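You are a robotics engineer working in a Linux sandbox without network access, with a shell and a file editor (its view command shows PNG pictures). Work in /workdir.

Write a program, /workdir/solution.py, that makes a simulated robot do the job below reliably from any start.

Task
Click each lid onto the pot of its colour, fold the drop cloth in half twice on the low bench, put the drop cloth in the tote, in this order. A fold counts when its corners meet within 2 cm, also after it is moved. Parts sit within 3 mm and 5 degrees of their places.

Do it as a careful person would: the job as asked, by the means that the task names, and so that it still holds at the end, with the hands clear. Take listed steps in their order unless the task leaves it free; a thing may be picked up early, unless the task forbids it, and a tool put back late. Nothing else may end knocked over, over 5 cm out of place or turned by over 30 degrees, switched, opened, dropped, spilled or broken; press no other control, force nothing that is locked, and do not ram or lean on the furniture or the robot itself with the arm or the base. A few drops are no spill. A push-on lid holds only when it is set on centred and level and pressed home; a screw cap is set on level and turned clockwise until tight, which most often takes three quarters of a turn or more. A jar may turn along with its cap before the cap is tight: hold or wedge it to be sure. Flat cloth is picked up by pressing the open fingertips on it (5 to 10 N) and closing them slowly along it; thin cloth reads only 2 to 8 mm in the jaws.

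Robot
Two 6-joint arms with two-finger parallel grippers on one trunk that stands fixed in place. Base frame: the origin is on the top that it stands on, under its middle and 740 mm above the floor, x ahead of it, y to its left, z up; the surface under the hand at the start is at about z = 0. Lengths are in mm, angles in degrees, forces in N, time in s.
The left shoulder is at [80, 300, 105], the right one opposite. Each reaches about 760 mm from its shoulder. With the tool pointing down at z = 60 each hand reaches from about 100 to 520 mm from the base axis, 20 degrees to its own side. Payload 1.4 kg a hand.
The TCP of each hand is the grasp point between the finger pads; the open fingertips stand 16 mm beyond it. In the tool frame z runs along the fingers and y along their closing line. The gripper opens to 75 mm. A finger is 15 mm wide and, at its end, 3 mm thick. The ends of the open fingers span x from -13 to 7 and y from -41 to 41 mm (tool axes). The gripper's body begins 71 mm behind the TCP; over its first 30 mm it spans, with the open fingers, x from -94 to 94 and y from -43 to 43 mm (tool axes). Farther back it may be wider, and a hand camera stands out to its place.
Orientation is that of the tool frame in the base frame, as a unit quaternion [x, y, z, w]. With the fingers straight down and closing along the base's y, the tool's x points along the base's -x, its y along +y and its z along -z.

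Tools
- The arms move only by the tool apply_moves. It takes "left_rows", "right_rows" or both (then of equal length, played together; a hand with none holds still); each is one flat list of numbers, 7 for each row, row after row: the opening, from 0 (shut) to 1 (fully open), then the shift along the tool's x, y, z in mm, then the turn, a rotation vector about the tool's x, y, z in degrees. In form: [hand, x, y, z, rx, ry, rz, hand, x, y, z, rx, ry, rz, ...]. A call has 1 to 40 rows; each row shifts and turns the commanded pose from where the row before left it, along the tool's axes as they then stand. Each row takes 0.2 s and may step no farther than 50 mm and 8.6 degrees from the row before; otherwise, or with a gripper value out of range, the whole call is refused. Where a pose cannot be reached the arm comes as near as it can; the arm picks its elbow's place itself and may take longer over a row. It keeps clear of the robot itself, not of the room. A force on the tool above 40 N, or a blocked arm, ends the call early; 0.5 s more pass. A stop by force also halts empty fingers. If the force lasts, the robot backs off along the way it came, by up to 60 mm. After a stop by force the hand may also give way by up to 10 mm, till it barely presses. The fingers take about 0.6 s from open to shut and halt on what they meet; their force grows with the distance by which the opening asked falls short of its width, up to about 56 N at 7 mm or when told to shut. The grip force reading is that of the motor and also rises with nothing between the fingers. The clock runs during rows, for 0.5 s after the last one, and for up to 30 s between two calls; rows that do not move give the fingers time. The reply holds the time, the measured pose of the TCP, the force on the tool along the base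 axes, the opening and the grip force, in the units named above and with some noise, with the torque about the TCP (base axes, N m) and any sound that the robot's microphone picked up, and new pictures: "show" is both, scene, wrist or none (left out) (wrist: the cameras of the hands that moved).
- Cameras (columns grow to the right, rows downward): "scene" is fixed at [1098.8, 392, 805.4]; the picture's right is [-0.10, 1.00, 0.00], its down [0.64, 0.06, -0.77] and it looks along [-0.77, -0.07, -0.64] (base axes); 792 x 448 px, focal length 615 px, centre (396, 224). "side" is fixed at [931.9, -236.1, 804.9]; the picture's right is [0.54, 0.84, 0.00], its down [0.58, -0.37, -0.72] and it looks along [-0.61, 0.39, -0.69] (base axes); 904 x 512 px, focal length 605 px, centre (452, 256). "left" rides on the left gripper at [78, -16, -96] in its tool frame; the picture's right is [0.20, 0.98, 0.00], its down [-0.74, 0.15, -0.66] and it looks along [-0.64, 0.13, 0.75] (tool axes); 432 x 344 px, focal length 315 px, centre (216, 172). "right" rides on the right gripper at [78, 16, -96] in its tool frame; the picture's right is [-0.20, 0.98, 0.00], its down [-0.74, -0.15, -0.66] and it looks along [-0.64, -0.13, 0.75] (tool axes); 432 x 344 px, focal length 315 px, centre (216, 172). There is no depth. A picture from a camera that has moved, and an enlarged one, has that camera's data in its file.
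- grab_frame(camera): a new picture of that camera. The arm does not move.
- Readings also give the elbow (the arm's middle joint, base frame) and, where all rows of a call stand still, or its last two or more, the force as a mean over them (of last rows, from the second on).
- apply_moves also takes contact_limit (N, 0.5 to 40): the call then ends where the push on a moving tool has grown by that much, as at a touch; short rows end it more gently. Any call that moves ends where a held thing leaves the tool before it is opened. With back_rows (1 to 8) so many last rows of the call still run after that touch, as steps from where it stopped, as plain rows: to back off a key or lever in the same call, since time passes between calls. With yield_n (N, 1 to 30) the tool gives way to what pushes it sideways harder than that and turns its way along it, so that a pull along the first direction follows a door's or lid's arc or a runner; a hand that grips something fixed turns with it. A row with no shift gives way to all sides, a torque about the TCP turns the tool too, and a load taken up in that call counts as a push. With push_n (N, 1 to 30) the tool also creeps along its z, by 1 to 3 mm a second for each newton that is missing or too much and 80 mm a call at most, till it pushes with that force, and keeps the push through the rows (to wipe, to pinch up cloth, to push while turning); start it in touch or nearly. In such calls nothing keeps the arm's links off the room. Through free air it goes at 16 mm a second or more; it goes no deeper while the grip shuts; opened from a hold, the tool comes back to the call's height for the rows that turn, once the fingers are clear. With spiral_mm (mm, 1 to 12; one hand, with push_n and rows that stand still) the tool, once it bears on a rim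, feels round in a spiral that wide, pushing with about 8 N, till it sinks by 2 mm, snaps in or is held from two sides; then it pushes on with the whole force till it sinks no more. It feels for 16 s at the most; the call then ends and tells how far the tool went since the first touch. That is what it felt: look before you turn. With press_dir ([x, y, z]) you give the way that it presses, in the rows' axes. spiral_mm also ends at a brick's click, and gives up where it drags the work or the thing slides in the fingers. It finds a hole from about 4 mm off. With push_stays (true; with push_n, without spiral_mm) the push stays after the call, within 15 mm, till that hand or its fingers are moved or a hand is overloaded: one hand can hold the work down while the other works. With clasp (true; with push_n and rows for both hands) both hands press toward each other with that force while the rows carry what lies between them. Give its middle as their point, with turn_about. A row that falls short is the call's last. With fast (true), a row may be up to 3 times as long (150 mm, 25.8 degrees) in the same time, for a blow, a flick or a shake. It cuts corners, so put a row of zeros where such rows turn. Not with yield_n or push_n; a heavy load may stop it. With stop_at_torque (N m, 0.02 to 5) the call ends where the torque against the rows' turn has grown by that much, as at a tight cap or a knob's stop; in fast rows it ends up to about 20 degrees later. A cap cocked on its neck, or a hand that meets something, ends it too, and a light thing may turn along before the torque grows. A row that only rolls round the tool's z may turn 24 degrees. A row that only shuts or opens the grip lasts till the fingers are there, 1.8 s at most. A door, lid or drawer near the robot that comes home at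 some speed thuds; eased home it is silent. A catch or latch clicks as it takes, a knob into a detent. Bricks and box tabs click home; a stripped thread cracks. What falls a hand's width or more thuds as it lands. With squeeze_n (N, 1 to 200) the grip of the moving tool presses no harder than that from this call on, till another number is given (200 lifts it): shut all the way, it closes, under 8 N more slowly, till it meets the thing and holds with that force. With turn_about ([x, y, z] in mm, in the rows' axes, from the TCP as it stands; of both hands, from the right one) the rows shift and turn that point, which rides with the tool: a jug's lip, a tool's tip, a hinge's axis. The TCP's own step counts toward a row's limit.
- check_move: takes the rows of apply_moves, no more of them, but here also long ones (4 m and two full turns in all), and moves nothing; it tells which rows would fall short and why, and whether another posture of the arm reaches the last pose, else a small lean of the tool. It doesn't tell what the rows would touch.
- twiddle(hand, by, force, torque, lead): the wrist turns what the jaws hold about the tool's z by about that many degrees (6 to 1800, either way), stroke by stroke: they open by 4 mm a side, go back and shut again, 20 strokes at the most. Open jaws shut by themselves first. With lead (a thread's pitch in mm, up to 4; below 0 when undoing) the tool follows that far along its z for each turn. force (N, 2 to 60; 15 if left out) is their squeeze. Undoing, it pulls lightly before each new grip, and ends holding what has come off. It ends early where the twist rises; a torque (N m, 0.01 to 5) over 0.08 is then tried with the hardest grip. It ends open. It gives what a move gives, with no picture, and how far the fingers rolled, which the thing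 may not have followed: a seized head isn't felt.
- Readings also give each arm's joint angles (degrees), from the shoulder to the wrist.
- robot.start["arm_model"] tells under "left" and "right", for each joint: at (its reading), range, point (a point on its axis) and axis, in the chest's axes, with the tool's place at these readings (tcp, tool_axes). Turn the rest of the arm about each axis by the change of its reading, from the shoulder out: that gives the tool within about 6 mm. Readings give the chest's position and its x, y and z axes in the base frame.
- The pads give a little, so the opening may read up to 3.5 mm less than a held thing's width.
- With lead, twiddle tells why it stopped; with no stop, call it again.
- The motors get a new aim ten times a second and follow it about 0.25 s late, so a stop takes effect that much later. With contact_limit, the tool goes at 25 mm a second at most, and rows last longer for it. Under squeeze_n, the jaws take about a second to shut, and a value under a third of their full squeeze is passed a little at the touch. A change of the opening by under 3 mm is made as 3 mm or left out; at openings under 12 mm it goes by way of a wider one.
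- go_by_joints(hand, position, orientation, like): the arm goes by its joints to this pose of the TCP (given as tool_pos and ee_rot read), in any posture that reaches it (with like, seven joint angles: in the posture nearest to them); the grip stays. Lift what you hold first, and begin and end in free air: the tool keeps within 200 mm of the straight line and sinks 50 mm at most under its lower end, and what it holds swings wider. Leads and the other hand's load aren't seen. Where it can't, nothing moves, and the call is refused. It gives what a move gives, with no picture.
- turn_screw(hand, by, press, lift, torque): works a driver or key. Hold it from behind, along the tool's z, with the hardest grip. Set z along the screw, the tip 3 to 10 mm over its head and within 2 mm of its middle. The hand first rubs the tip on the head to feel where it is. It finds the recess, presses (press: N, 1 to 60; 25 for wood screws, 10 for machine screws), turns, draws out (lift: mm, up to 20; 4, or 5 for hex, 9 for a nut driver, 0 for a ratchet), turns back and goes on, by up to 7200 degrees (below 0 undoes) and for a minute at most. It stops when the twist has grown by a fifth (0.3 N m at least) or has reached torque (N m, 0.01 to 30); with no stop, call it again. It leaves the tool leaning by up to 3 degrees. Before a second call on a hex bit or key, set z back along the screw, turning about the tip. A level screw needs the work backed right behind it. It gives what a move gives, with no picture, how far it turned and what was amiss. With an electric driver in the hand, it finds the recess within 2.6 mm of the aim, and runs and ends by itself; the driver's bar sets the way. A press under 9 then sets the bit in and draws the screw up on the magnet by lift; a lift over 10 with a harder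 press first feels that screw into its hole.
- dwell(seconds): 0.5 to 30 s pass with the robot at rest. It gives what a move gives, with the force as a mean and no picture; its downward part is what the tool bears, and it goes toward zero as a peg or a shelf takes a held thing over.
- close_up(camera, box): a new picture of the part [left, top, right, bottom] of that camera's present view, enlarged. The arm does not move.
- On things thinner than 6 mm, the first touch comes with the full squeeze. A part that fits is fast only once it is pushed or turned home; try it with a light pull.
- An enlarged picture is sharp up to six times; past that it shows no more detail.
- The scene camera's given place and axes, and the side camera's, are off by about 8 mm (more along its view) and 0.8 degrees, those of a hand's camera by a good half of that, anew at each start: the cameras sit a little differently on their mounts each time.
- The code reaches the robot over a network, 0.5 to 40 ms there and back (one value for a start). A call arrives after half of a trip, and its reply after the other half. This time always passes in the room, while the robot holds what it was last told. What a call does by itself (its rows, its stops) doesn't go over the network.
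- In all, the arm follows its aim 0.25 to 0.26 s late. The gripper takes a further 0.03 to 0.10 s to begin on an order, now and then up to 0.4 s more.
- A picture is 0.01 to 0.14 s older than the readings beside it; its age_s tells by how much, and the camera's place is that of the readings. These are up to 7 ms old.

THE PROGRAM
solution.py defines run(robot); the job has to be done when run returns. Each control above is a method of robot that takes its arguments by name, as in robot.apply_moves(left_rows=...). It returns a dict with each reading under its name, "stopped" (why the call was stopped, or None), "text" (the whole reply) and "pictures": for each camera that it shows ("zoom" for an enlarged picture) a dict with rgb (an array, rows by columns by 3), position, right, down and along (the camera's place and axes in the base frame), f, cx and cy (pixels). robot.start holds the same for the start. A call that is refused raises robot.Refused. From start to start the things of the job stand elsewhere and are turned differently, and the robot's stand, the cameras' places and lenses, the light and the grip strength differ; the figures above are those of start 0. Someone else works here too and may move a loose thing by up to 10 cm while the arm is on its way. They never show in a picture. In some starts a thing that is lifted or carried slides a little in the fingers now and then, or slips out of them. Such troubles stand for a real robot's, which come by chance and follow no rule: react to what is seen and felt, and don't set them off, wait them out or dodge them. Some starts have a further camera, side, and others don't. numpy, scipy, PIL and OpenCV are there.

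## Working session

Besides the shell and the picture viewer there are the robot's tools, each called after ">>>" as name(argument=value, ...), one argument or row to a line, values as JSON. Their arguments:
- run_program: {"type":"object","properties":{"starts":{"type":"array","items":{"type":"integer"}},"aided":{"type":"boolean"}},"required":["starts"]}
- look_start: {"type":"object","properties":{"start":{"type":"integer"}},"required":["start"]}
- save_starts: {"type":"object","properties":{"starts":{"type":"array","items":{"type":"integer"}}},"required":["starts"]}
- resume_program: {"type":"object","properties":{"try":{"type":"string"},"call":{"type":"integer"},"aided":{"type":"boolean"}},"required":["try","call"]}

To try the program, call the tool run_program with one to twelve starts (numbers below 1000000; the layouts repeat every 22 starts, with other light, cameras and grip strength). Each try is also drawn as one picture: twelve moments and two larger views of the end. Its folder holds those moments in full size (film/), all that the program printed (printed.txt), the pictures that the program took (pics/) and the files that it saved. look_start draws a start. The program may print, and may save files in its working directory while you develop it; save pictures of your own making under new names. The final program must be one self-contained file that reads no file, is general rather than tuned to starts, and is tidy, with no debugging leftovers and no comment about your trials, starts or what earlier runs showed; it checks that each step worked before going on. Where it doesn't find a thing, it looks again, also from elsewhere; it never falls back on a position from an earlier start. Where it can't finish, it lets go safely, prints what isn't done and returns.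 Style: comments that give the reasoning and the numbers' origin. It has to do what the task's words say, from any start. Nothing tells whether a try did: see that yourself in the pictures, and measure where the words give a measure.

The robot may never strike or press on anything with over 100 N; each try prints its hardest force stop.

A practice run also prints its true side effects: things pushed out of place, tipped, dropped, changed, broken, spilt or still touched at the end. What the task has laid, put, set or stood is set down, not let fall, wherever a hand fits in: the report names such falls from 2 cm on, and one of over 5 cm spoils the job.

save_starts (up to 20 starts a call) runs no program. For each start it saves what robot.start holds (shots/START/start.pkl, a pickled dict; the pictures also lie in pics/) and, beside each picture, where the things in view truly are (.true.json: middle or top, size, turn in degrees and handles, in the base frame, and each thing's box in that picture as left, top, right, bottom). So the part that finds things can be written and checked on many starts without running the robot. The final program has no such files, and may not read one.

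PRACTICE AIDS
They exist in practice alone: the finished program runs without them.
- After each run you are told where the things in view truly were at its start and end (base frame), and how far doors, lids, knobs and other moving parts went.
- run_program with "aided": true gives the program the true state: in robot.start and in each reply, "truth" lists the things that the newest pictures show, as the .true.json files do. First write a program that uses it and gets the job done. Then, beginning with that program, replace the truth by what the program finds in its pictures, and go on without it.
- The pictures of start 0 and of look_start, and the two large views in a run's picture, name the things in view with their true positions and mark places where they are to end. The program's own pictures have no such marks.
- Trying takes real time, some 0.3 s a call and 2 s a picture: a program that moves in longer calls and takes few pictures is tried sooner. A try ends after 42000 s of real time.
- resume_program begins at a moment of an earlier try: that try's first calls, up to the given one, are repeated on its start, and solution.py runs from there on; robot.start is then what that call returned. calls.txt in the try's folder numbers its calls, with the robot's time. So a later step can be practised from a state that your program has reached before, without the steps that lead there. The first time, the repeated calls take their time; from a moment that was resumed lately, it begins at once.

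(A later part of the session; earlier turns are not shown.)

>>> run_program(
  starts=[0,1,5,15,17,19,26,33],
  aided=true,
)

```text
start 0: the program ran to its end; ended at 788 s after 509 calls; force stops 0; side effects: none; picture: runs/039_start0/film.png
truly, at the start (base frame, mm): pot lid middle [405.0, -89.0, 19.0], turned 90.0 degrees; pot lid middle [483.0, -112.0, 19.0], turned 87.0 degrees; pot lid middle [245.0, -89.0, 19.0], turned 90.0 degrees; pot lid middle [325.0, -89.0, 19.0], turned 90.0 degrees; drop cloth middle [383.0, 276.0, 29.0], its own corners [[292.0, 377.0, 1.0], [366.0, 292.0, 1.0], [316.0, 182.0, 6.0], [492.0, 251.0, 2.0]], 16% lying open; low bench top [200.0, 330.0, 0.0], turned 90.0 degrees; tote top [348.0, 734.0, 4.0], turned 92.0 degrees; paint pot board middle [365.0, -35.0, 9.0], turned 90.0 degrees; paint pot strip middle [365.0, 1.0, 33.0], turned 90.0 degrees
truly, at the end (base frame, mm): pot lid middle [405.0, -89.0, 19.0], turned 90.0 degrees; pot lid middle [483.0, -112.0, 19.0], turned 87.0 degrees; pot lid middle [245.0, -89.0, 19.0], turned 90.0 degrees; pot lid middle [325.0, -89.0, 19.0], turned 90.0 degrees; drop cloth middle [397.0, 299.0, 4.0], its own corners [[388.0, 501.0, 27.0], [222.0, 199.0, 6.0], [222.0, 186.0, 1.0], [377.0, 507.0, 1.0]], 47% lying open; low bench top [200.0, 330.0, 0.0], turned 90.0 degrees; tote top [348.0, 734.0, 4.0], turned 92.0 degrees; paint pot strip middle [365.0, 1.0, 33.0], turned 90.0 degrees; tote middle [348.0, 734.0, 30.0], turned 92.0 degrees; paint pot board middle [365.0, -35.0, 9.0], turned 90.0 degrees
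saved state after own call 39
saved flap1 after own call 113
saved flap2 after own call 141
saved edge after own call 177
saved flap1 after own call 421
saved flap2 after own call 448
saved edge after own call 488
saved folded after own call 509

start 1: the program ran to its end; ended at 392 s after 234 calls; force stops 0; side effects: none; picture: runs/039_start1/film.png
truly, at the start (base frame, mm): pot lid middle [505.0, -539.0, 19.0], turned 90.0 degrees; pot lid middle [585.0, -539.0, 19.0], turned 90.0 degrees; pot lid middle [345.0, -539.0, 19.0], turned 90.0 degrees; pot lid middle [425.0, -539.0, 19.0], turned 90.0 degrees; drop cloth middle [443.0, -222.0, 27.0], its own corners [[358.0, -126.0, 1.0], [416.0, -224.0, 1.0], [367.0, -324.0, 6.0], [522.0, -225.0, 1.0]], 15% lying open; low bench top [300.0, -120.0, 0.0], turned 90.0 degrees; tote top [486.0, 257.0, 4.0], turned 76.0 degrees; tote middle [486.0, 257.0, 30.0], turned 76.0 degrees; paint pot board middle [465.0, -485.0, 9.0], turned 90.0 degrees; paint pot strip middle [465.0, -449.0, 33.0], turned 90.0 degrees
truly, at the end (base frame, mm): pot lid middle [505.0, -539.0, 19.0], turned 90.0 degrees; pot lid middle [585.0, -539.0, 19.0], turned 90.0 degrees; pot lid middle [345.0, -539.0, 19.0], turned 90.0 degrees; pot lid middle [425.0, -539.0, 19.0], turned 90.0 degrees; drop cloth middle [557.0, -169.0, 11.0], its own corners [[532.0, 76.0, 1.0], [439.0, -74.0, 30.0], [547.0, -367.0, 1.0], [516.0, -259.0, 4.0]], 30% lying open; low bench top [300.0, -120.0, 0.0], turned 90.0 degrees; tote top [486.0, 257.0, 4.0], turned 76.0 degrees; tote middle [486.0, 257.0, 30.0], turned 76.0 degrees
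saved state after own call 47

start 5: the program ran to its end; ended at 595 s after 357 calls; force stops 0; side effects: drop cloth is still touched; picture: runs/039_start5/film.png
truly, at the start (base frame, mm): pot lid middle [505.0, -539.0, 19.0], turned 90.0 degrees; pot lid middle [586.0, -557.0, 19.0], turned 135.0 degrees; pot lid middle [345.0, -539.0, 19.0], turned 90.0 degrees; pot lid middle [421.0, -521.0, 19.0], turned -107.0 degrees; drop cloth middle [438.0, -233.0, 30.0], its own corners [[352.0, -122.0, 1.0], [426.0, -219.0, 1.0], [387.0, -317.0, 6.0], [508.0, -224.0, 25.0]], 15% lying open; low bench top [300.0, -120.0, 0.0], turned 90.0 degrees; tote top [507.0, 243.0, 4.0], turned 88.0 degrees; tote middle [507.0, 243.0, 30.0], turned 88.0 degrees; paint pot board middle [465.0, -485.0, 9.0], turned 90.0 degrees; paint pot strip middle [465.0, -449.0, 33.0], turned 90.0 degrees
truly, at the end (base frame, mm): pot lid middle [505.0, -539.0, 19.0], turned 90.0 degrees; pot lid middle [586.0, -557.0, 19.0], turned 135.0 degrees; pot lid middle [345.0, -539.0, 19.0], turned 90.0 degrees; pot lid middle [421.0, -521.0, 19.0], turned -107.0 degrees; drop cloth middle [612.0, -52.0, 38.0], its own corners [[577.0, -176.0, 1.0], [625.0, -239.0, 137.0], [594.0, -6.0, 1.0], [564.0, 86.0, 1.0]], 20% lying open; low bench top [300.0, -120.0, 0.0], turned 90.0 degrees; tote top [507.0, 243.0, 4.0], turned 88.0 degrees; paint pot strip middle [465.0, -449.0, 33.0], turned 90.0 degrees; paint pot board middle [465.0, -485.0, 9.0], turned 90.0 degrees; tote middle [507.0, 243.0, 30.0], turned 88.0 degrees
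saved state after own call 49
saved flap1 after own call 194

start 15: the program ran to its end; ended at 354 s after 226 calls; force stops 0; side effects: drop cloth is still touched; picture: runs/039_start15/film.png
truly, at the start (base frame, mm): pot lid middle [405.0, -89.0, 19.0], turned 90.0 degrees; pot lid middle [485.0, -89.0, 19.0], turned 90.0 degrees; pot lid middle [227.0, -71.0, 19.0], turned 104.0 degrees; pot lid middle [307.0, -112.0, 19.0], turned -93.0 degrees; drop cloth middle [413.0, 250.0, 28.0], its own corners [[326.0, 339.0, 1.0], [392.0, 256.0, 1.0], [340.0, 167.0, 1.0], [493.0, 242.0, 14.0]], 15% lying open; low bench top [200.0, 330.0, 0.0], turned 90.0 degrees; tote top [416.0, 680.0, 4.0], turned 79.0 degrees; paint pot board middle [365.0, -35.0, 9.0], turned 90.0 degrees; paint pot strip middle [365.0, 1.0, 33.0], turned 90.0 degrees; tote middle [416.0, 680.0, 30.0], turned 79.0 degrees
truly, at the end (base frame, mm): pot lid middle [405.0, -89.0, 19.0], turned 90.0 degrees; pot lid middle [485.0, -89.0, 19.0], turned 90.0 degrees; pot lid middle [227.0, -71.0, 19.0], turned 104.0 degrees; pot lid middle [307.0, -112.0, 19.0], turned -93.0 degrees; drop cloth middle [255.0, 221.0, 28.0], its own corners [[234.0, 170.0, 3.0], [197.0, 407.0, 8.0], [166.0, 124.0, 153.0], [402.0, 85.0, 1.0]], 27% lying open; low bench top [200.0, 330.0, 0.0], turned 90.0 degrees; tote top [416.0, 680.0, 4.0], turned 79.0 degrees; paint pot strip middle [365.0, 1.0, 33.0], turned 90.0 degrees; paint pot board middle [365.0, -35.0, 9.0], turned 90.0 degrees
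saved state after own call 50
saved flap1 after own call 200

start 17: the program ran to its end; ended at 573 s after 340 calls; force stops 0; side effects: drop cloth is still touched; picture: runs/039_start17/film.png
truly, at the start (base frame, mm): pot lid middle [428.0, -139.0, 19.0], turned -176.0 degrees; pot lid middle [510.0, -170.0, 14.0], turned -101.0 degrees; pot lid middle [245.0, -139.0, 19.0], turned 90.0 degrees; pot lid middle [325.0, -139.0, 19.0], turned 90.0 degrees; drop cloth middle [365.0, 275.0, 27.0], its own corners [[297.0, 402.0, 3.0], [343.0, 276.0, 1.0], [294.0, 160.0, 2.0], [469.0, 260.0, 1.0]], 16% lying open; low bench top [200.0, 280.0, 0.0], turned 90.0 degrees; tote top [380.0, 607.0, 4.0], turned 80.0 degrees; paint pot board middle [365.0, -85.0, 9.0], turned 90.0 degrees; paint pot strip middle [365.0, -49.0, 33.0], turned 90.0 degrees; tote middle [380.0, 607.0, 30.0], turned 80.0 degrees
truly, at the end (base frame, mm): pot lid middle [428.0, -139.0, 19.0], turned -176.0 degrees; pot lid middle [510.0, -170.0, 14.0], turned -101.0 degrees; pot lid middle [245.0, -139.0, 19.0], turned 90.0 degrees; pot lid middle [325.0, -139.0, 19.0], turned 90.0 degrees; drop cloth middle [480.0, 218.0, 31.0], its own corners [[349.0, 110.0, 17.0], [430.0, 37.0, 15.0], [501.0, 301.0, 1.0], [490.0, 484.0, 130.0]], 28% lying open; low bench top [200.0, 280.0, 0.0], turned 90.0 degrees; tote top [380.0, 607.0, 4.0], turned 80.0 degrees; tote middle [380.0, 607.0, 30.0], turned 80.0 degrees; paint pot strip middle [365.0, -49.0, 33.0], turned 90.0 degrees; paint pot board middle [365.0, -85.0, 9.0], turned 90.0 degrees
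saved state after own call 50

start 19: the program ran to its end; ended at 479 s after 288 calls; force stops 0; side effects: drop cloth is still touched; picture: runs/039_start19/film.png
truly, at the start (base frame, mm): pot lid middle [409.0, -248.0, 19.0], turned 120.0 degrees; pot lid middle [485.0, -239.0, 19.0], turned 90.0 degrees; pot lid middle [245.0, -239.0, 19.0], turned 90.0 degrees; pot lid middle [320.0, -264.0, 19.0], turned -15.0 degrees; drop cloth middle [352.0, 167.0, 27.0], its own corners [[292.0, 277.0, 1.0], [335.0, 172.0, 1.0], [292.0, 75.0, 1.0], [402.0, 119.0, 53.0]], 15% lying open; low bench top [200.0, 180.0, 0.0], turned 90.0 degrees; tote top [400.0, 551.0, 4.0], turned 109.0 degrees; paint pot board middle [365.0, -185.0, 9.0], turned 90.0 degrees; paint pot strip middle [365.0, -149.0, 33.0], turned 90.0 degrees; tote middle [400.0, 551.0, 30.0], turned 109.0 degrees
truly, at the end (base frame, mm): pot lid middle [409.0, -248.0, 19.0], turned 120.0 degrees; pot lid middle [485.0, -239.0, 19.0], turned 90.0 degrees; pot lid middle [245.0, -239.0, 19.0], turned 90.0 degrees; pot lid middle [320.0, -264.0, 19.0], turned -15.0 degrees; drop cloth middle [472.0, 162.0, 69.0], its own corners [[398.0, 248.0, 133.0], [361.0, 187.0, 13.0], [525.0, 98.0, 3.0], [479.0, 74.0, 1.0]], 12% lying open; low bench top [200.0, 180.0, 0.0], turned 90.0 degrees; tote top [400.0, 551.0, 4.0], turned 109.0 degrees; paint pot strip middle [365.0, -149.0, 33.0], turned 90.0 degrees; paint pot board middle [365.0, -185.0, 9.0], turned 90.0 degrees; tote middle [400.0, 551.0, 30.0], turned 109.0 degrees
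saved state after own call 48

start 26: the program ran to its end; ended at 632 s after 387 calls; force stops 0; side effects: drop cloth is still touched; picture: runs/039_start26/film.png
truly, at the start (base frame, mm): pot lid middle [443.0, -173.0, 19.0], turned 68.0 degrees; pot lid middle [553.0, -191.0, 19.0], turned 103.0 degrees; pot lid middle [295.0, -189.0, 19.0], turned 90.0 degrees; pot lid middle [365.0, -215.0, 19.0], turned -74.0 degrees; drop cloth middle [460.0, 177.0, 26.0], its own corners [[374.0, 268.0, 1.0], [449.0, 180.0, 1.0], [391.0, 42.0, 1.0], [525.0, 179.0, 1.0]], 17% lying open; low bench top [250.0, 230.0, 0.0], turned 90.0 degrees; tote top [398.0, 597.0, 4.0], turned 105.0 degrees; paint pot board middle [415.0, -135.0, 9.0], turned 90.0 degrees; paint pot strip middle [415.0, -99.0, 33.0], turned 90.0 degrees; tote middle [398.0, 597.0, 30.0], turned 105.0 degrees
truly, at the end (base frame, mm): pot lid middle [443.0, -173.0, 19.0], turned 68.0 degrees; pot lid middle [553.0, -191.0, 19.0], turned 102.0 degrees; pot lid middle [295.0, -189.0, 19.0], turned 90.0 degrees; pot lid middle [365.0, -215.0, 19.0], turned -74.0 degrees; drop cloth middle [473.0, 126.0, 27.0], its own corners [[546.0, 324.0, 129.0], [369.0, 282.0, 1.0], [420.0, -22.0, 45.0], [372.0, -21.0, 1.0]], 32% lying open; low bench top [250.0, 230.0, 0.0], turned 90.0 degrees; tote top [398.0, 597.0, 4.0], turned 105.0 degrees; paint pot strip middle [415.0, -99.0, 33.0], turned 90.0 degrees; paint pot board middle [415.0, -135.0, 9.0], turned 90.0 degrees; tote middle [398.0, 597.0, 30.0], turned 105.0 degrees
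saved state after own call 49
saved flap1 after own call 119
saved flap1 after own call 215

start 33: the program ran to its end; ended at 546 s after 347 calls; force stops 0; side effects: drop cloth is still touched; picture: runs/039_start33/film.png
truly, at the start (base frame, mm): pot lid middle [455.0, -189.0, 19.0], turned 90.0 degrees; pot lid middle [559.0, -176.0, 19.0], turned 25.0 degrees; pot lid middle [285.0, -186.0, 19.0], turned 28.0 degrees; pot lid middle [375.0, -189.0, 19.0], turned 90.0 degrees; drop cloth middle [388.0, 212.0, 31.0], its own corners [[333.0, 333.0, 1.0], [369.0, 225.0, 1.0], [303.0, 134.0, 1.0], [454.0, 202.0, 34.0]], 14% lying open; low bench top [250.0, 230.0, 0.0], turned 90.0 degrees; tote top [390.0, 640.0, 4.0], turned 82.0 degrees; paint pot board middle [415.0, -135.0, 9.0], turned 90.0 degrees; paint pot strip middle [415.0, -99.0, 33.0], turned 90.0 degrees; tote middle [390.0, 640.0, 30.0], turned 82.0 degrees
truly, at the end (base frame, mm): pot lid middle [455.0, -189.0, 19.0], turned 90.0 degrees; pot lid middle [559.0, -176.0, 19.0], turned 25.0 degrees; pot lid middle [285.0, -186.0, 19.0], turned 28.0 degrees; pot lid middle [375.0, -189.0, 19.0], turned 90.0 degrees; drop cloth middle [278.0, 242.0, 29.0], its own corners [[396.0, 113.0, 2.0], [159.0, 75.0, 136.0], [293.0, 334.0, 31.0], [291.0, 296.0, 11.0]], 29% lying open; low bench top [250.0, 230.0, 0.0], turned 90.0 degrees; tote top [390.0, 640.0, 4.0], turned 82.0 degrees; paint pot strip middle [415.0, -99.0, 33.0], turned 90.0 degrees; paint pot board middle [415.0, -135.0, 9.0], turned 90.0 degrees; tote middle [390.0, 640.0, 30.0], turned 82.0 degrees
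saved state after own call 49
saved flap1 after own call 325
```

```bash
cd /workdir && sh dev/nt.sh 039 '##|TROUBLE|lower|placed|edge|!' 210 | sed -e 's/open 0\.[0-9]* //' -e "s/'left'/L/g;s/'right'/R/g" -e 's/, /,/g' -e 's/sides \[[^]]*\]//' | grep -v '## trouble'
```

```text
== 039_start0
64: ## end t=104 [[292,377,1],[366,292,1],[316,186,10],[498,250,1]]  [(L,2,20,2.4,55.6)]
80: ## tail 509 t=134 [[190,121,12],[254,162,1],[309,349,283],[387,294,54]]  [(L,2,22,2.4,55.3),(R,0,22,2.7,55.9)]
90: ## diag 535 t=147 [[322,-55,377],[343,147,146],[335,478,363],[392,342,193]]  [(L,2,23,2.4,55.7),(R,0,16,2.7,55.7)]
113: ## flap1 t=179 [[408,72,4],[302,168,11],[428,493,128],[386,375,2]]  [(L,2,19,2.4,55.8),(R,1,22,1.8,55.8)]
120: ## long 429 t=189 [[358,-2,89],[315,-37,402],[326,390,386],[439,383,168]]  [(L,2,23,2.4,55.7),(R,1,19,1.8,55.8)]
141: ## flap2 t=220 [[374,169,1],[153,79,155],[306,290,13],[283,244,9]]  [(L,0,13,2.1,56.2),(R,1,24,1.8,55.6)]
147: ## short 309 t=228 [[343,310,504],[317,-4,503],[305,-40,57],[353,297,24]]  [(L,0,5,2.1,56.1),(R,1,14,1.8,55.9)]
157: edge right [210.  166.8   0. ] [Corner([193.1 134. ] in 34 angle 86 straight 1.00 hems [7.8 6.7])]
159: edge left [322.9 476.9   0. ] [Corner([287.7 470.5] in -63 angle 94 straight 1.00 hems [5.8 5.9])]
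177: ## edge t=275 [[438,383,34],[459,74,20],[190,138,8],[290,460,1]]  [(L,3,12,1.8,55.8),(R,2,20,2.4,46.1)]
184: lower right [210.  166.8   0. ] []
185: lower left [322.9 476.9   0. ] [Corner([304.4 437.5] in -56 angle 92 straight 0.75 hems [5.9 3.7])]
187: lower right [210.  166.8   0. ] []
188: lower left [322.9 476.9   0. ] []
190: lower right [210.  166.8   0. ] []
191: lower left [322.9 476.9   0. ] []
191: TROUBLE the cloth's lower edge does not lie flat
218: ## end t=336 [[305,436,8],[243,95,3],[157,175,2],[304,461,1]]  [(L,2,13,2.7,49.6)]
246: ## tail 501 t=390 [[224,157,2],[184,171,1],[313,348,226],[309,295,13]]  [(L,2,18,2.7,49.9),(R,0,85,3.9,48.8)]
253: ## diag 445 t=400 [[313,-47,225],[312,-2,327],[337,401,358],[367,324,113]]  [(L,2,20,2.7,50.0),(R,1,56,3.6,48.5)]
267: TROUBLE no corner of the cloth lies flat
301: ## end t=468 [[525,-25,19],[483,116,10],[477,439,4],[364,340,17]]  [(L,2,69,1.8,55.9)]
319: ## tail 572 t=500 [[160,66,3],[183,234,1],[334,357,256],[323,364,49]]  [(L,2,29,1.8,56.3),(R,0,28,3.6,55.8)]
326: ## diag 509 t=510 [[333,-44,343],[317,36,212],[359,447,329],[319,322,154]]  [(L,2,41,1.8,55.6),(R,0,28,3.6,56.0)]
339: TROUBLE the cloth is not where it was
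367: ## end t=570 [[439,83,3],[364,85,24],[449,490,1],[329,371,17]]  [(L,1,27,2.4,56.0)]
385: ## tail 487 t=602 [[348,338,45],[304,342,356],[254,267,17],[294,151,20]]  [(L,1,27,2.1,56.2),(R,3,34,2.1,50.5)]
398: ## diag 574 t=620 [[348,309,182],[344,518,387],[315,158,162],[308,-49,380]]  [(L,1,26,2.1,55.9),(R,3,28,2.1,50.2)]
421: ## flap1 t=653 [[325,311,2],[377,532,145],[304,166,15],[425,80,1]]  [(L,1,27,2.1,56.1),(R,2,25,2.4,56.3)]
427: ## long 442 t=661 [[341,96,328],[323,387,398],[314,-49,399],[359,-40,101]]  [(L,1,26,2.1,55.5),(R,2,20,2.4,55.8)]
448: ## flap2 t=694 [[197,183,15],[300,427,7],[155,71,156],[404,135,14]]  [(L,3,16,1.8,55.7),(R,2,25,2.4,55.7)]
455: ## short 325 t=704 [[316,263,36],[269,4,91],[316,-5,503],[333,326,515]]  [(L,3,11,1.8,56.4),(R,2,16,2.4,55.9)]
465: edge right [210.  166.8   0. ] [Corner([271.9 100.6] in 38 angle 82 straight 0.96 hems [6.8 5.1])]
467: edge left [322.9 476.9   0. ] [Corner([277.9 433. ] in -49 angle 96 straight 0.96 hems [4.5 5.7])]
488: ## edge t=755 [[293,416,28],[266,100,1],[440,69,2],[561,383,29]]  [(L,0,28,2.4,48.9),(R,1,19,2.1,55.6)]
495: lower right [210.  166.8   0. ] [Corner([223.9 207.8] in 19 angle 91 straight 0.64 hems [7.1 6.3])]
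496: lower left [322.9 476.9   0. ] [Corner([382.8 511.2] in -74 angle 95 straight 0.96 hems [5.3 3.3])]
500: placed right [3.2 3.3 0.1] yaw off 5.54
503: placed left [-2.5 -1.8 -0.4] yaw off 10.04
509: ## folded t=788 [[388,501,27],[222,199,6],[222,186,1],[377,507,1]]  []
== 039_start1
73: ## end t=135 [[358,-126,1],[416,-224,1],[367,-324,6],[522,-225,1]]  [(R,2,31,12.7,53.1)]
91: ## tail 484 t=167 [[151,94,1],[171,43,1],[316,-206,197],[307,-204,1]]  [(L,0,27,3.9,53.2),(R,2,17,2.5,53.2)]
98: ## diag 435 t=176 [[315,36,366],[347,-6,385],[326,-402,374],[401,-333,170]]  [(L,0,23,3.9,53.0),(R,2,16,2.5,52.7)]
112: TROUBLE no corner of the cloth lies flat
144: ## end t=245 [[486,34,43],[516,-25,21],[288,-225,4],[363,-154,1]]  [(R,2,21,2.8,53.2)]
162: ## tail 560 t=281 [[195,92,1],[270,-106,3],[308,-198,281],[368,-244,32]]  [(L,0,23,3.0,25.8),(R,2,19,2.5,52.8)]
171: ## diag 560 t=292 [[333,69,362],[333,-149,174],[334,-491,358],[386,-330,179]]  [(L,0,10,3.0,25.8),(R,2,18,2.8,52.5)]
185: TROUBLE no corner of the cloth lies flat
210: TROUBLE the right arm cannot reach
232: TROUBLE the cloth is not where it was
== 039_start15
76: ## end t=129 [[324,341,1],[392,256,1],[351,149,1],[491,238,1]]  [(L,2,7,2.9,52.7)]
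94: ## tail 513 t=160 [[303,107,22],[256,233,1],[308,388,280],[291,350,77]]  [(L,2,6,2.9,52.7),(R,0,19,2.6,52.8)]
105: ## diag 551 t=174 [[324,-49,392],[330,160,190],[348,507,365],[339,299,314]]  [(L,2,6,2.9,53.1),(R,0,24,2.6,53.1)]
119: TROUBLE no corner of the cloth lies flat
149: ## end t=240 [[376,55,19],[296,180,8],[362,487,1],[370,338,3]]  [(L,1,23,2.4,29.6)]
169: ## tail 570 t=277 [[269,406,26],[290,393,349],[196,284,1],[312,96,20]]  [(L,1,22,2.2,28.7),(R,3,22,2.6,10.9)]
179: ## diag 592 t=290 [[338,302,144],[327,528,376],[328,139,130],[312,-79,380]]  [(L,1,21,2.2,28.4),(R,3,28,2.6,11.4)]
200: ## flap1 t=323 [[205,320,1],[348,564,135],[264,154,13],[411,108,4]]  [(L,1,20,2.2,28.9),(R,2,21,2.9,9.0)]
205: ## long 444 t=330 [[327,87,292],[320,397,389],[305,-64,387],[365,-88,117]]  [(L,1,21,2.2,28.8),(R,2,28,2.9,9.6)]
216: TROUBLE no clear way for the left arm
219:    ! 351.20 None ['right hand out of reach,approached as far as the arm can: row 4 (row 4: the arm would meet the other arm; short by 17.0 mm and 3.0 degrees)']
220: TROUBLE the cloth was not carried through: None
223:    ! 352.90 None ['right hand out of reach,approached as far as the arm can: row 1 (row 1: the arm would meet the other arm; short by 4.0 mm and 1.0 degrees)']
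224: TROUBLE the cloth was not carried through: None
== 039_start17
70: ## end t=142 [[297,402,3],[343,276,1],[295,162,1],[469,260,1]]  [(L,2,12,2.2,60.3)]
88: ## tail 503 t=174 [[334,167,18],[402,231,1],[398,338,345],[399,281,100]]  [(L,2,12,1.9,59.6),(R,0,18,2.2,49.2)]
101: ## diag 590 t=192 [[330,-54,388],[356,126,273],[345,540,368],[345,361,190]]  [(L,2,13,1.9,59.4),(R,0,19,2.2,49.2)]
115: TROUBLE no corner of the cloth lies flat
146: ## end t=260 [[495,-4,21],[478,93,1],[394,412,1],[386,341,4]]  [(L,0,36,3.3,56.3)]
164: ## tail 414 t=292 [[421,309,200],[466,411,77],[247,169,1],[235,162,7]]  [(L,0,36,3.3,55.5),(R,3,24,10.7,38.3)]
173: ## diag 410 t=304 [[358,379,387],[309,323,240],[345,3,346],[328,96,168]]  [(L,0,33,3.3,56.1),(R,2,27,3.7,50.0)]
187: TROUBLE no corner of the cloth lies flat
217: ## end t=373 [[483,291,40],[530,328,5],[505,43,10],[411,86,2]]  [(L,3,21,2.2,59.9)]
242: ## tail 478 t=426 [[304,69,6],[370,48,9],[272,192,33],[392,332,235]]  [(L,3,18,1.9,59.6),(R,0,18,3.3,50.4)]
250: ## diag 458 t=437 [[349,34,157],[380,-6,370],[322,131,294],[333,417,364]]  [(L,3,17,1.9,59.7),(R,1,54,3.3,49.9)]
264: TROUBLE no corner of the cloth lies flat
296: ## end t=505 [[363,63,10],[536,77,10],[418,140,23],[515,417,15]]  [(L,3,28,2.2,59.6)]
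315: ## tail 581 t=539 [[331,224,1],[248,56,0],[407,251,36],[390,354,279]]  [(L,3,22,2.2,59.8),(R,1,14,2.2,59.8)]
324: ## diag 553 t=551 [[329,141,157],[336,-53,343],[405,306,191],[328,498,359]]  [(L,3,24,1.9,59.6),(R,1,31,2.2,60.0)]
338: TROUBLE no corner of the cloth lies flat
== 039_start19
74: ## end t=138 [[318,265,16],[332,167,1],[292,75,1],[393,112,50]]  [(L,0,18,4.1,59.0)]
91: ## tail 390 t=167 [[384,264,201],[397,240,37],[302,23,2],[261,206,1]]  [(L,0,17,3.7,59.2),(R,2,20,2.6,58.8)]
104: ## diag 474 t=185 [[343,472,386],[365,414,228],[326,-5,369],[342,231,237]]  [(L,0,16,3.7,59.3),(R,2,17,2.6,58.7)]
118: TROUBLE no corner of the cloth lies flat
141: TROUBLE the cloth is not where it was
168: ## end t=291 [[467,298,17],[495,245,1],[495,-83,1],[492,64,1]]  [(L,0,21,3.7,58.7)]
185: ## tail 314 t=322 [[373,272,195],[371,235,59],[395,60,1],[301,175,3]]  [(L,0,20,3.3,58.9),(R,2,19,2.6,58.7)]
194: ## diag 349 t=334 [[322,355,367],[332,318,268],[334,-2,370],[338,116,309]]  [(L,0,20,3.3,59.2),(R,2,15,2.6,59.3)]
208: TROUBLE no corner of the cloth lies flat
241: ## end t=402 [[399,275,12],[395,150,20],[531,79,10],[529,74,12]]  [(L,0,22,3.3,59.2)]
265: ## tail 363 t=449 [[378,256,190],[344,215,79],[367,41,1],[407,131,21]]  [(L,0,22,3.3,59.2),(R,2,23,3.3,58.3)]
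272: ## diag 321 t=458 [[321,330,370],[330,295,276],[352,27,388],[334,112,315]]  [(L,0,21,3.3,59.5),(R,2,26,3.3,57.8)]
286: TROUBLE no corner of the cloth lies flat
== 039_start26
70: ## end t=132 [[374,268,1],[449,180,1],[408,43,18],[525,179,1]]  [(L,2,20,1.6,58.9)]
88: ## tail 582 t=163 [[230,-9,4],[275,207,1],[342,267,368],[361,277,50]]  [(L,2,20,1.2,59.8),(R,0,17,2.7,58.9)]
98: ## diag 583 t=176 [[324,-70,363],[352,154,144],[349,515,396],[358,317,151]]  [(L,2,21,1.6,59.2),(R,0,16,2.7,59.3)]
119: ## flap1 t=207 [[485,14,1],[388,105,1],[537,458,139],[360,275,6]]  [(L,2,23,1.2,58.7),(R,1,9,2.0,58.7)]
125: ## long 441 t=215 [[375,-84,109],[324,-44,389],[333,393,407],[323,97,302]]  [(L,2,21,1.6,59.0),(R,1,11,2.0,59.0)]
139: TROUBLE no corner of the cloth lies flat
167: ## end t=283 [[413,36,18],[214,45,26],[388,203,16],[233,180,30]]  [(L,0,24,2.0,58.7)]
184: ## tail 582 t=314 [[356,263,378],[300,336,52],[165,2,1],[294,209,1]]  [(L,0,29,2.0,58.8),(R,2,22,2.7,59.5)]
194: ## diag 576 t=328 [[359,511,412],[316,333,161],[325,-69,358],[353,116,180]]  [(L,0,30,2.0,59.5),(R,2,18,2.7,58.7)]
215: ## flap1 t=358 [[545,435,141],[369,327,3],[514,5,1],[432,100,2]]  [(L,0,33,2.0,59.1),(R,3,11,0.8,59.4)]
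223: ## long 462 t=369 [[346,421,421],[306,160,252],[377,-42,104],[323,-41,388]]  [(L,0,29,2.0,59.1),(R,3,12,0.8,58.9)]
237: TROUBLE no corner of the cloth lies flat
270: ## end t=445 [[327,377,1],[183,203,9],[430,-33,9],[133,-18,1]]  [(L,1,11,2.0,58.6)]
295: ## tail 475 t=495 [[313,269,1],[342,273,179],[242,102,1],[202,-30,23]]  [(L,1,4,2.0,59.3),(R,3,21,2.3,58.9)]
302: ## diag 422 t=504 [[404,332,160],[348,393,372],[323,51,271],[318,-41,385]]  [(L,1,4,2.0,58.8),(R,3,28,2.3,58.4)]
316: TROUBLE no corner of the cloth lies flat
344: ## end t=566 [[466,285,14],[520,242,8],[499,-44,7],[511,-21,5]]  [(L,0,21,2.3,58.8)]
362: ## tail 484 t=599 [[332,273,356],[292,219,98],[250,120,14],[347,133,13]]  [(L,0,16,2.3,58.5),(R,2,29,3.5,52.9)]
371: ## diag 486 t=611 [[333,445,388],[325,340,148],[324,-58,365],[371,43,240]]  [(L,0,16,2.3,58.3),(R,2,25,3.5,51.6)]
385: TROUBLE no corner of the cloth lies flat
== 039_start33
73: ## end t=128 [[333,333,1],[369,225,1],[305,125,9],[451,196,40]]  [(L,2,22,2.0,59.2)]
88: ## tail 516 t=155 [[236,52,26],[206,138,1],[332,279,288],[424,206,83]]  [(L,2,19,2.0,58.9),(R,0,25,2.7,46.8)]
100: ## diag 569 t=171 [[326,-54,398],[336,88,324],[341,518,370],[373,370,210]]  [(L,2,16,2.0,58.9),(R,0,26,2.7,46.0)]
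114: TROUBLE no corner of the cloth lies flat
141: ## end t=232 [[405,-44,18],[470,37,1],[553,457,3],[473,318,1]]  [(L,2,5,1.6,59.1)]
157: ## tail 571 t=262 [[201,36,10],[280,161,1],[346,276,349],[313,259,58]]  [(L,2,2,1.6,58.8),(R,0,30,3.1,51.6)]
167: ## diag 571 t=276 [[314,-79,357],[344,48,238],[351,513,369],[361,292,123]]  [(L,2,1,1.6,59.0),(R,0,33,3.1,51.2)]
181: TROUBLE no corner of the cloth lies flat
212: ## end t=339 [[491,-25,1],[512,13,1],[495,449,10],[368,231,4]]  [(L,3,16,2.3,48.3)]
229: ## tail 524 t=369 [[274,90,23],[315,137,1],[281,276,59],[335,276,343]]  [(L,3,14,2.0,46.6),(R,0,85,3.1,59.4)]
236: ## diag 475 t=378 [[378,-19,297],[305,-52,225],[344,340,86],[336,424,367]]  [(L,3,12,2.0,46.8),(R,0,88,3.1,59.6)]
250: TROUBLE no corner of the cloth lies flat
278: ## end t=438 [[549,-35,11],[531,-106,55],[352,293,1],[516,328,3]]  [(L,2,13,2.3,59.2)]
295: ## tail 575 t=469 [[271,5,29],[297,242,2],[339,277,341],[456,320,85]]  [(L,2,11,2.3,58.6),(R,0,30,3.5,59.3)]
304: ## diag 563 t=481 [[319,-87,382],[355,118,161],[344,499,368],[374,293,164]]  [(L,2,8,2.3,58.7),(R,0,31,3.5,58.7)]
325: ## flap1 t=512 [[472,-24,33],[380,59,1],[563,412,121],[469,239,1]]  [(L,2,8,2.3,58.9),(R,1,17,2.0,58.8)]
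331: ## long 441 t=520 [[332,-68,92],[331,-54,376],[336,397,382],[402,399,117]]  [(L,2,9,2.3,58.9),(R,1,19,2.0,59.2)]
345: TROUBLE no corner of the cloth lies flat
== 039_start5
75: ## end t=144 [[363,-108,2],[425,-219,1],[387,-317,6],[510,-226,26]]  [(R,0,14,2.9,15.3)]
90: ## tail 460 t=174 [[326,-182,281],[307,-185,12],[265,19,17],[315,-127,3]]  [(L,2,21,2.2,53.4),(R,0,19,2.5,13.3)]
103: ## diag 536 t=191 [[344,-500,362],[340,-316,182],[317,47,369],[349,-148,248]]  [(L,2,31,2.2,52.9),(R,0,17,2.5,12.3)]
117: TROUBLE no corner of the cloth lies flat
145: ## end t=254 [[644,-430,4],[516,-182,2],[532,115,4],[582,-10,1]]  [(R,1,16,1.1,53.1)]
162: ## tail 582 t=283 [[271,-210,25],[355,-231,344],[249,-122,7],[280,86,1]]  [(L,3,20,7.0,28.7),(R,1,13,0.8,53.0)]
171: ## diag 557 t=296 [[328,-286,116],[337,-493,367],[322,-74,181],[338,75,354]]  [(L,3,21,4.2,13.9),(R,1,11,0.8,52.4)]
194: ## flap1 t=328 [[421,-181,8],[634,-333,126],[490,47,15],[566,88,24]]  [(L,2,18,1.9,53.2),(R,1,16,0.8,53.1)]
200: ## long 466 t=336 [[297,-235,107],[331,-414,380],[311,61,390],[364,76,378]]  [(L,2,25,1.9,53.1),(R,1,11,0.8,52.5)]
214: TROUBLE no corner of the cloth lies flat
247: ## end t=423 [[258,-367,1],[262,-334,49],[251,14,31],[269,50,1]]  [(R,0,34,4.0,53.1)]
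265: ## tail 441 t=454 [[506,-173,139],[561,-117,206],[428,84,5],[279,43,7]]  [(L,3,18,4.3,33.4),(R,0,52,3.9,53.2)]
273: ## diag 423 t=464 [[333,-373,326],[396,-398,406],[318,-44,132],[311,33,359]]  [(L,3,31,4.3,33.1),(R,0,52,4.0,53.2)]
287: TROUBLE no corner of the cloth lies flat
317: ## end t=534 [[576,-237,1],[656,-283,26],[409,98,6],[571,29,20]]  [(R,1,43,3.4,21.0)]
334: ## tail 466 t=564 [[491,-175,63],[520,-170,189],[331,-40,10],[284,103,23]]  [(L,3,35,3.9,52.6),(R,1,19,3.4,21.9)]
341: ## diag 423 t=574 [[314,-262,324],[360,-422,360],[302,-58,327],[320,64,352]]  [(L,3,43,3.6,53.4),(R,1,34,3.4,21.6)]
355: TROUBLE no corner of the cloth lies flat
```

```bash
cd /workdir && python3 dev/ks.py 039 '(diag|long|flaps).* F' 8 240
```

```text
68
```

View /workdir/view/a.png

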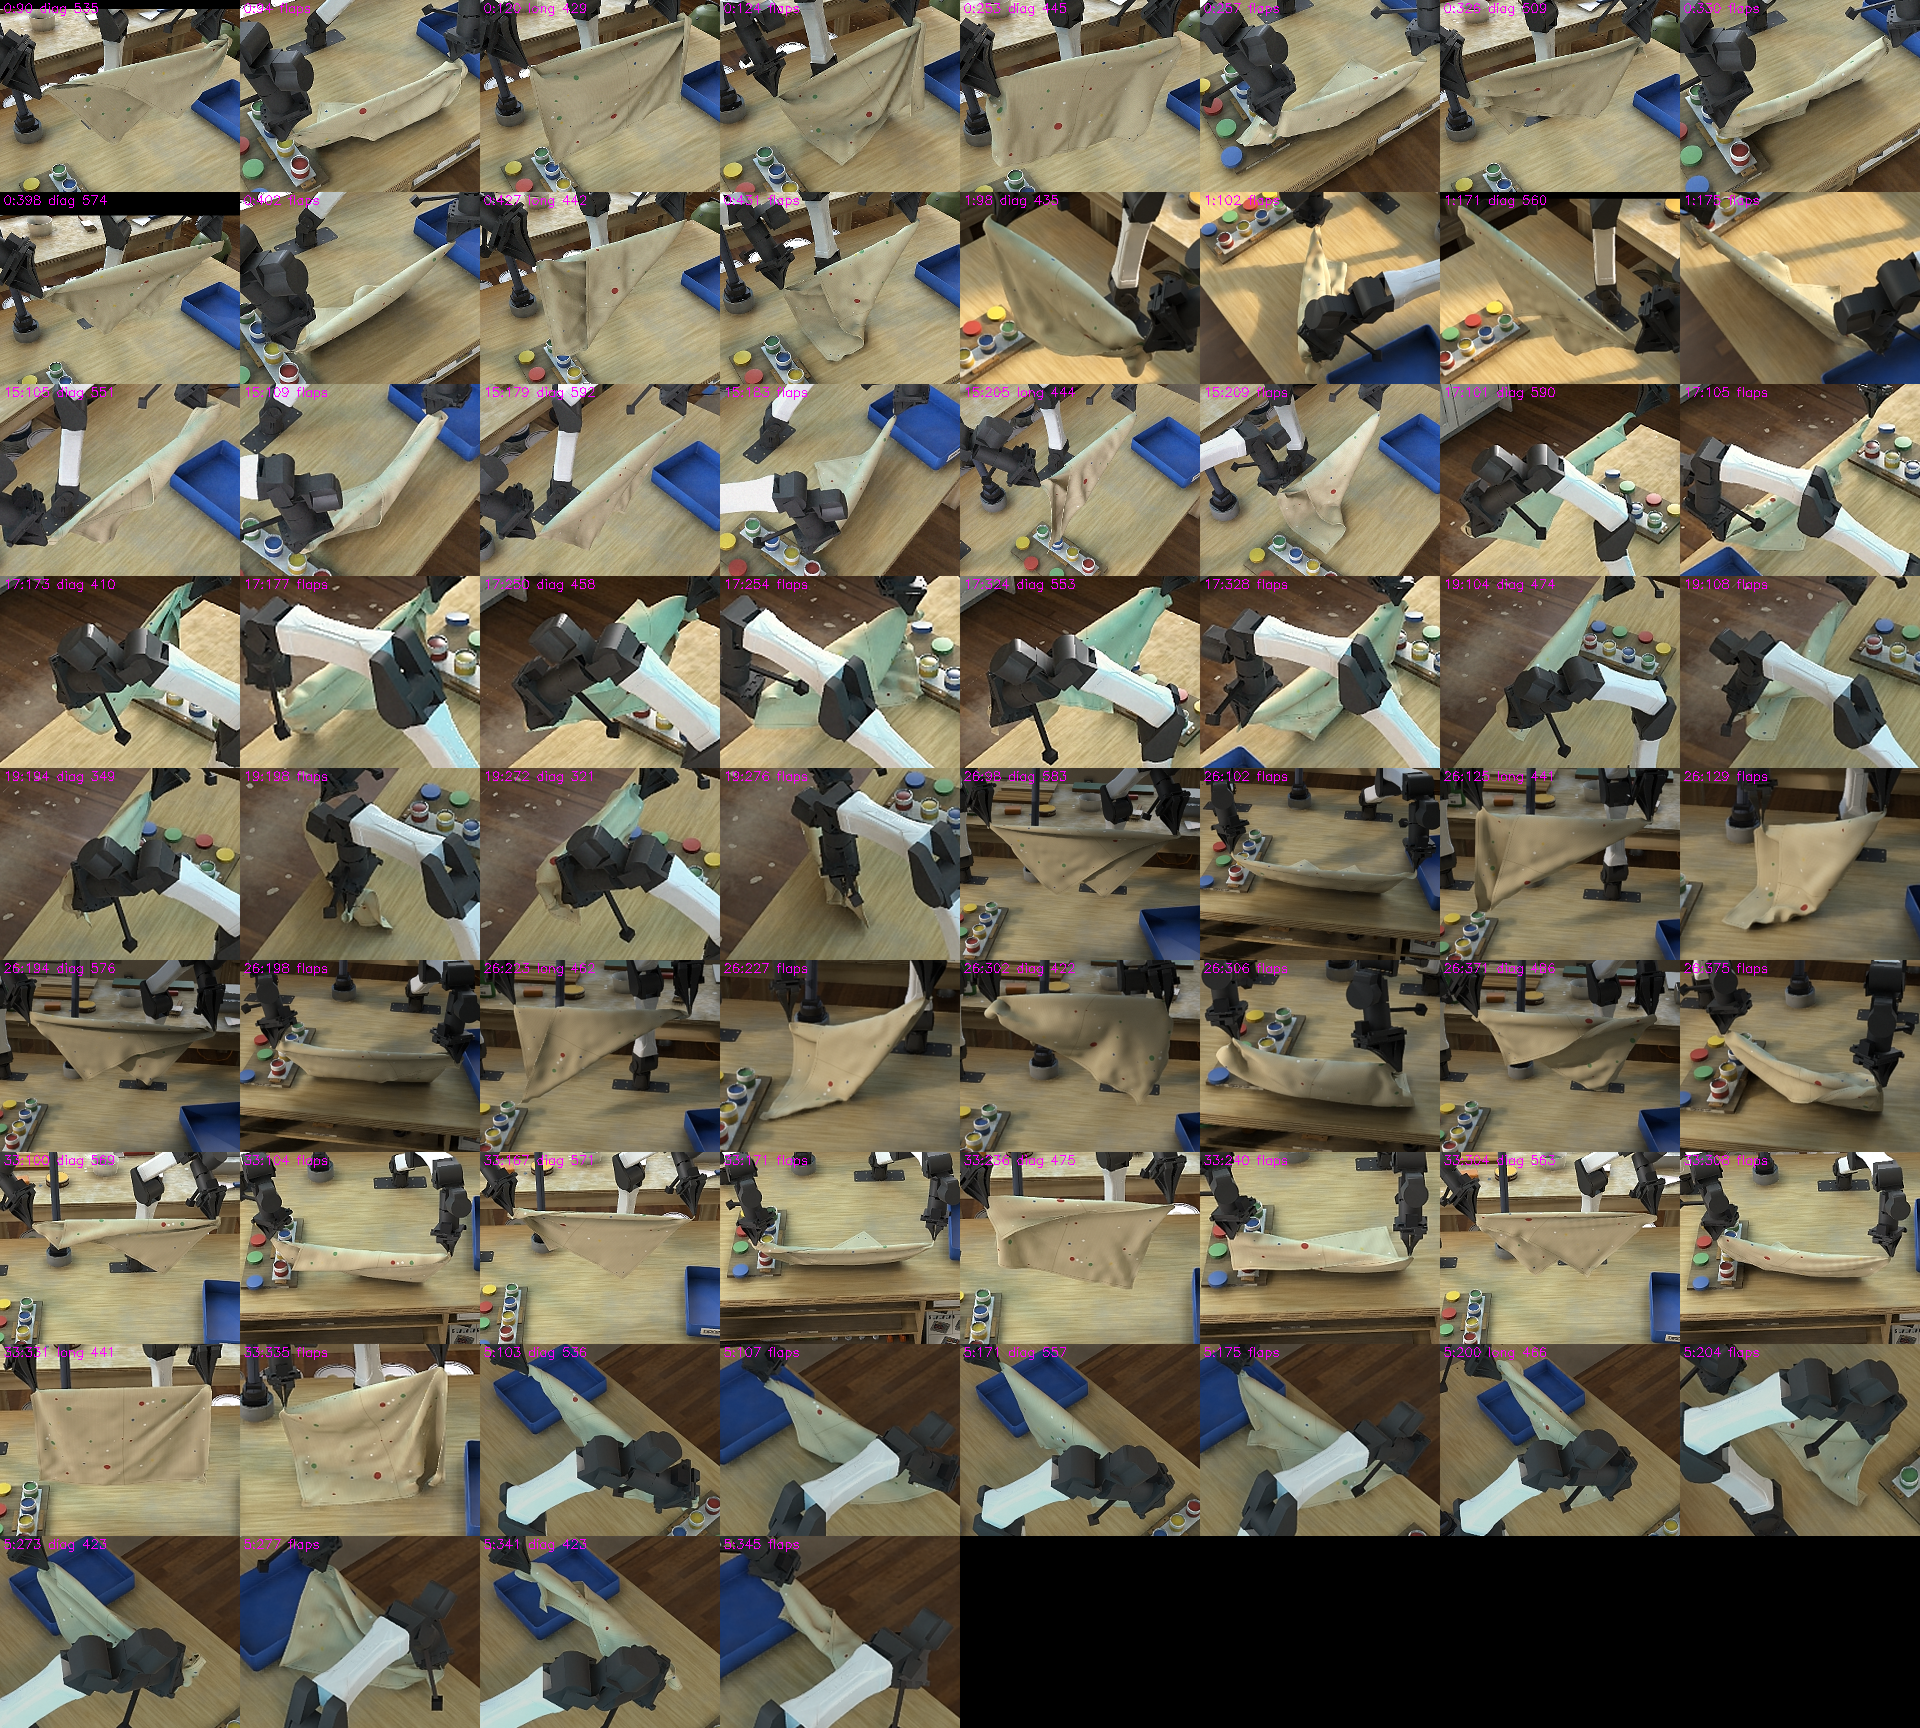

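```bash
cd /workdir && for d in runs/039_*; do echo -n "$(stat -c %y $d/state.pkl | cut -c12-16)-$(stat -c %y $d/notes.txt | cut -c12-16) "; done; cat > dev/at.py <<'EOF'
"""at.py RUN regex cols [first]: the hand shots at the notes that match, with the true corners"""
from kept import *
import re
ims=[];cols=int(sys.argv[3]);W=1900//cols
S=shots(sys.argv[1])
for f in sorted(glob.glob('/workdir/runs/'+sys.argv[1]+'*/notes.txt')):
    run=f.split('/')[-2].replace('_start','/');L=open(f).read().split('\n');last=-9
    for i,l in enumerate(L):
        if not re.search(sys.argv[2],run+' '+l): continue
        call=int(l.split(':')[0]);skip=len(sys.argv)>4 and call-last<4;last=call
        ss=[s for s in S if s.name==run+':%d'%call and s.hand]
        if skip or not ss: continue
        s=ss[-1];im=s.rgb.copy()
        if s.corners is not None:
            for k,c in enumerate(s.corners):
                if (c-s.place)@s.axes[2]>20:
                    u=s.pixel(c).astype(int);cv2.circle(im,tuple(map(int,u)),4,(255,0,0),1);cv2.putText(im,str(k),(int(u[0])+4,int(u[1])),0,.5,(255,0,0),1)
        im=cv2.resize(im,(W,int(W*im.shape[0]/im.shape[1])),interpolation=cv2.INTER_AREA)
        ims.append(label(im,s.name[4:]))
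print(len(ims));sheet(ims,cols,'/workdir/view/a.png')
EOF
python3 dev/at.py 039 ': flaps' 7 first
```

```text
08:06-08:45 08:07-08:19 08:07-08:20 08:07-08:30 08:07-08:34 08:07-08:34 08:07-08:29 08:07-08:32 34
```

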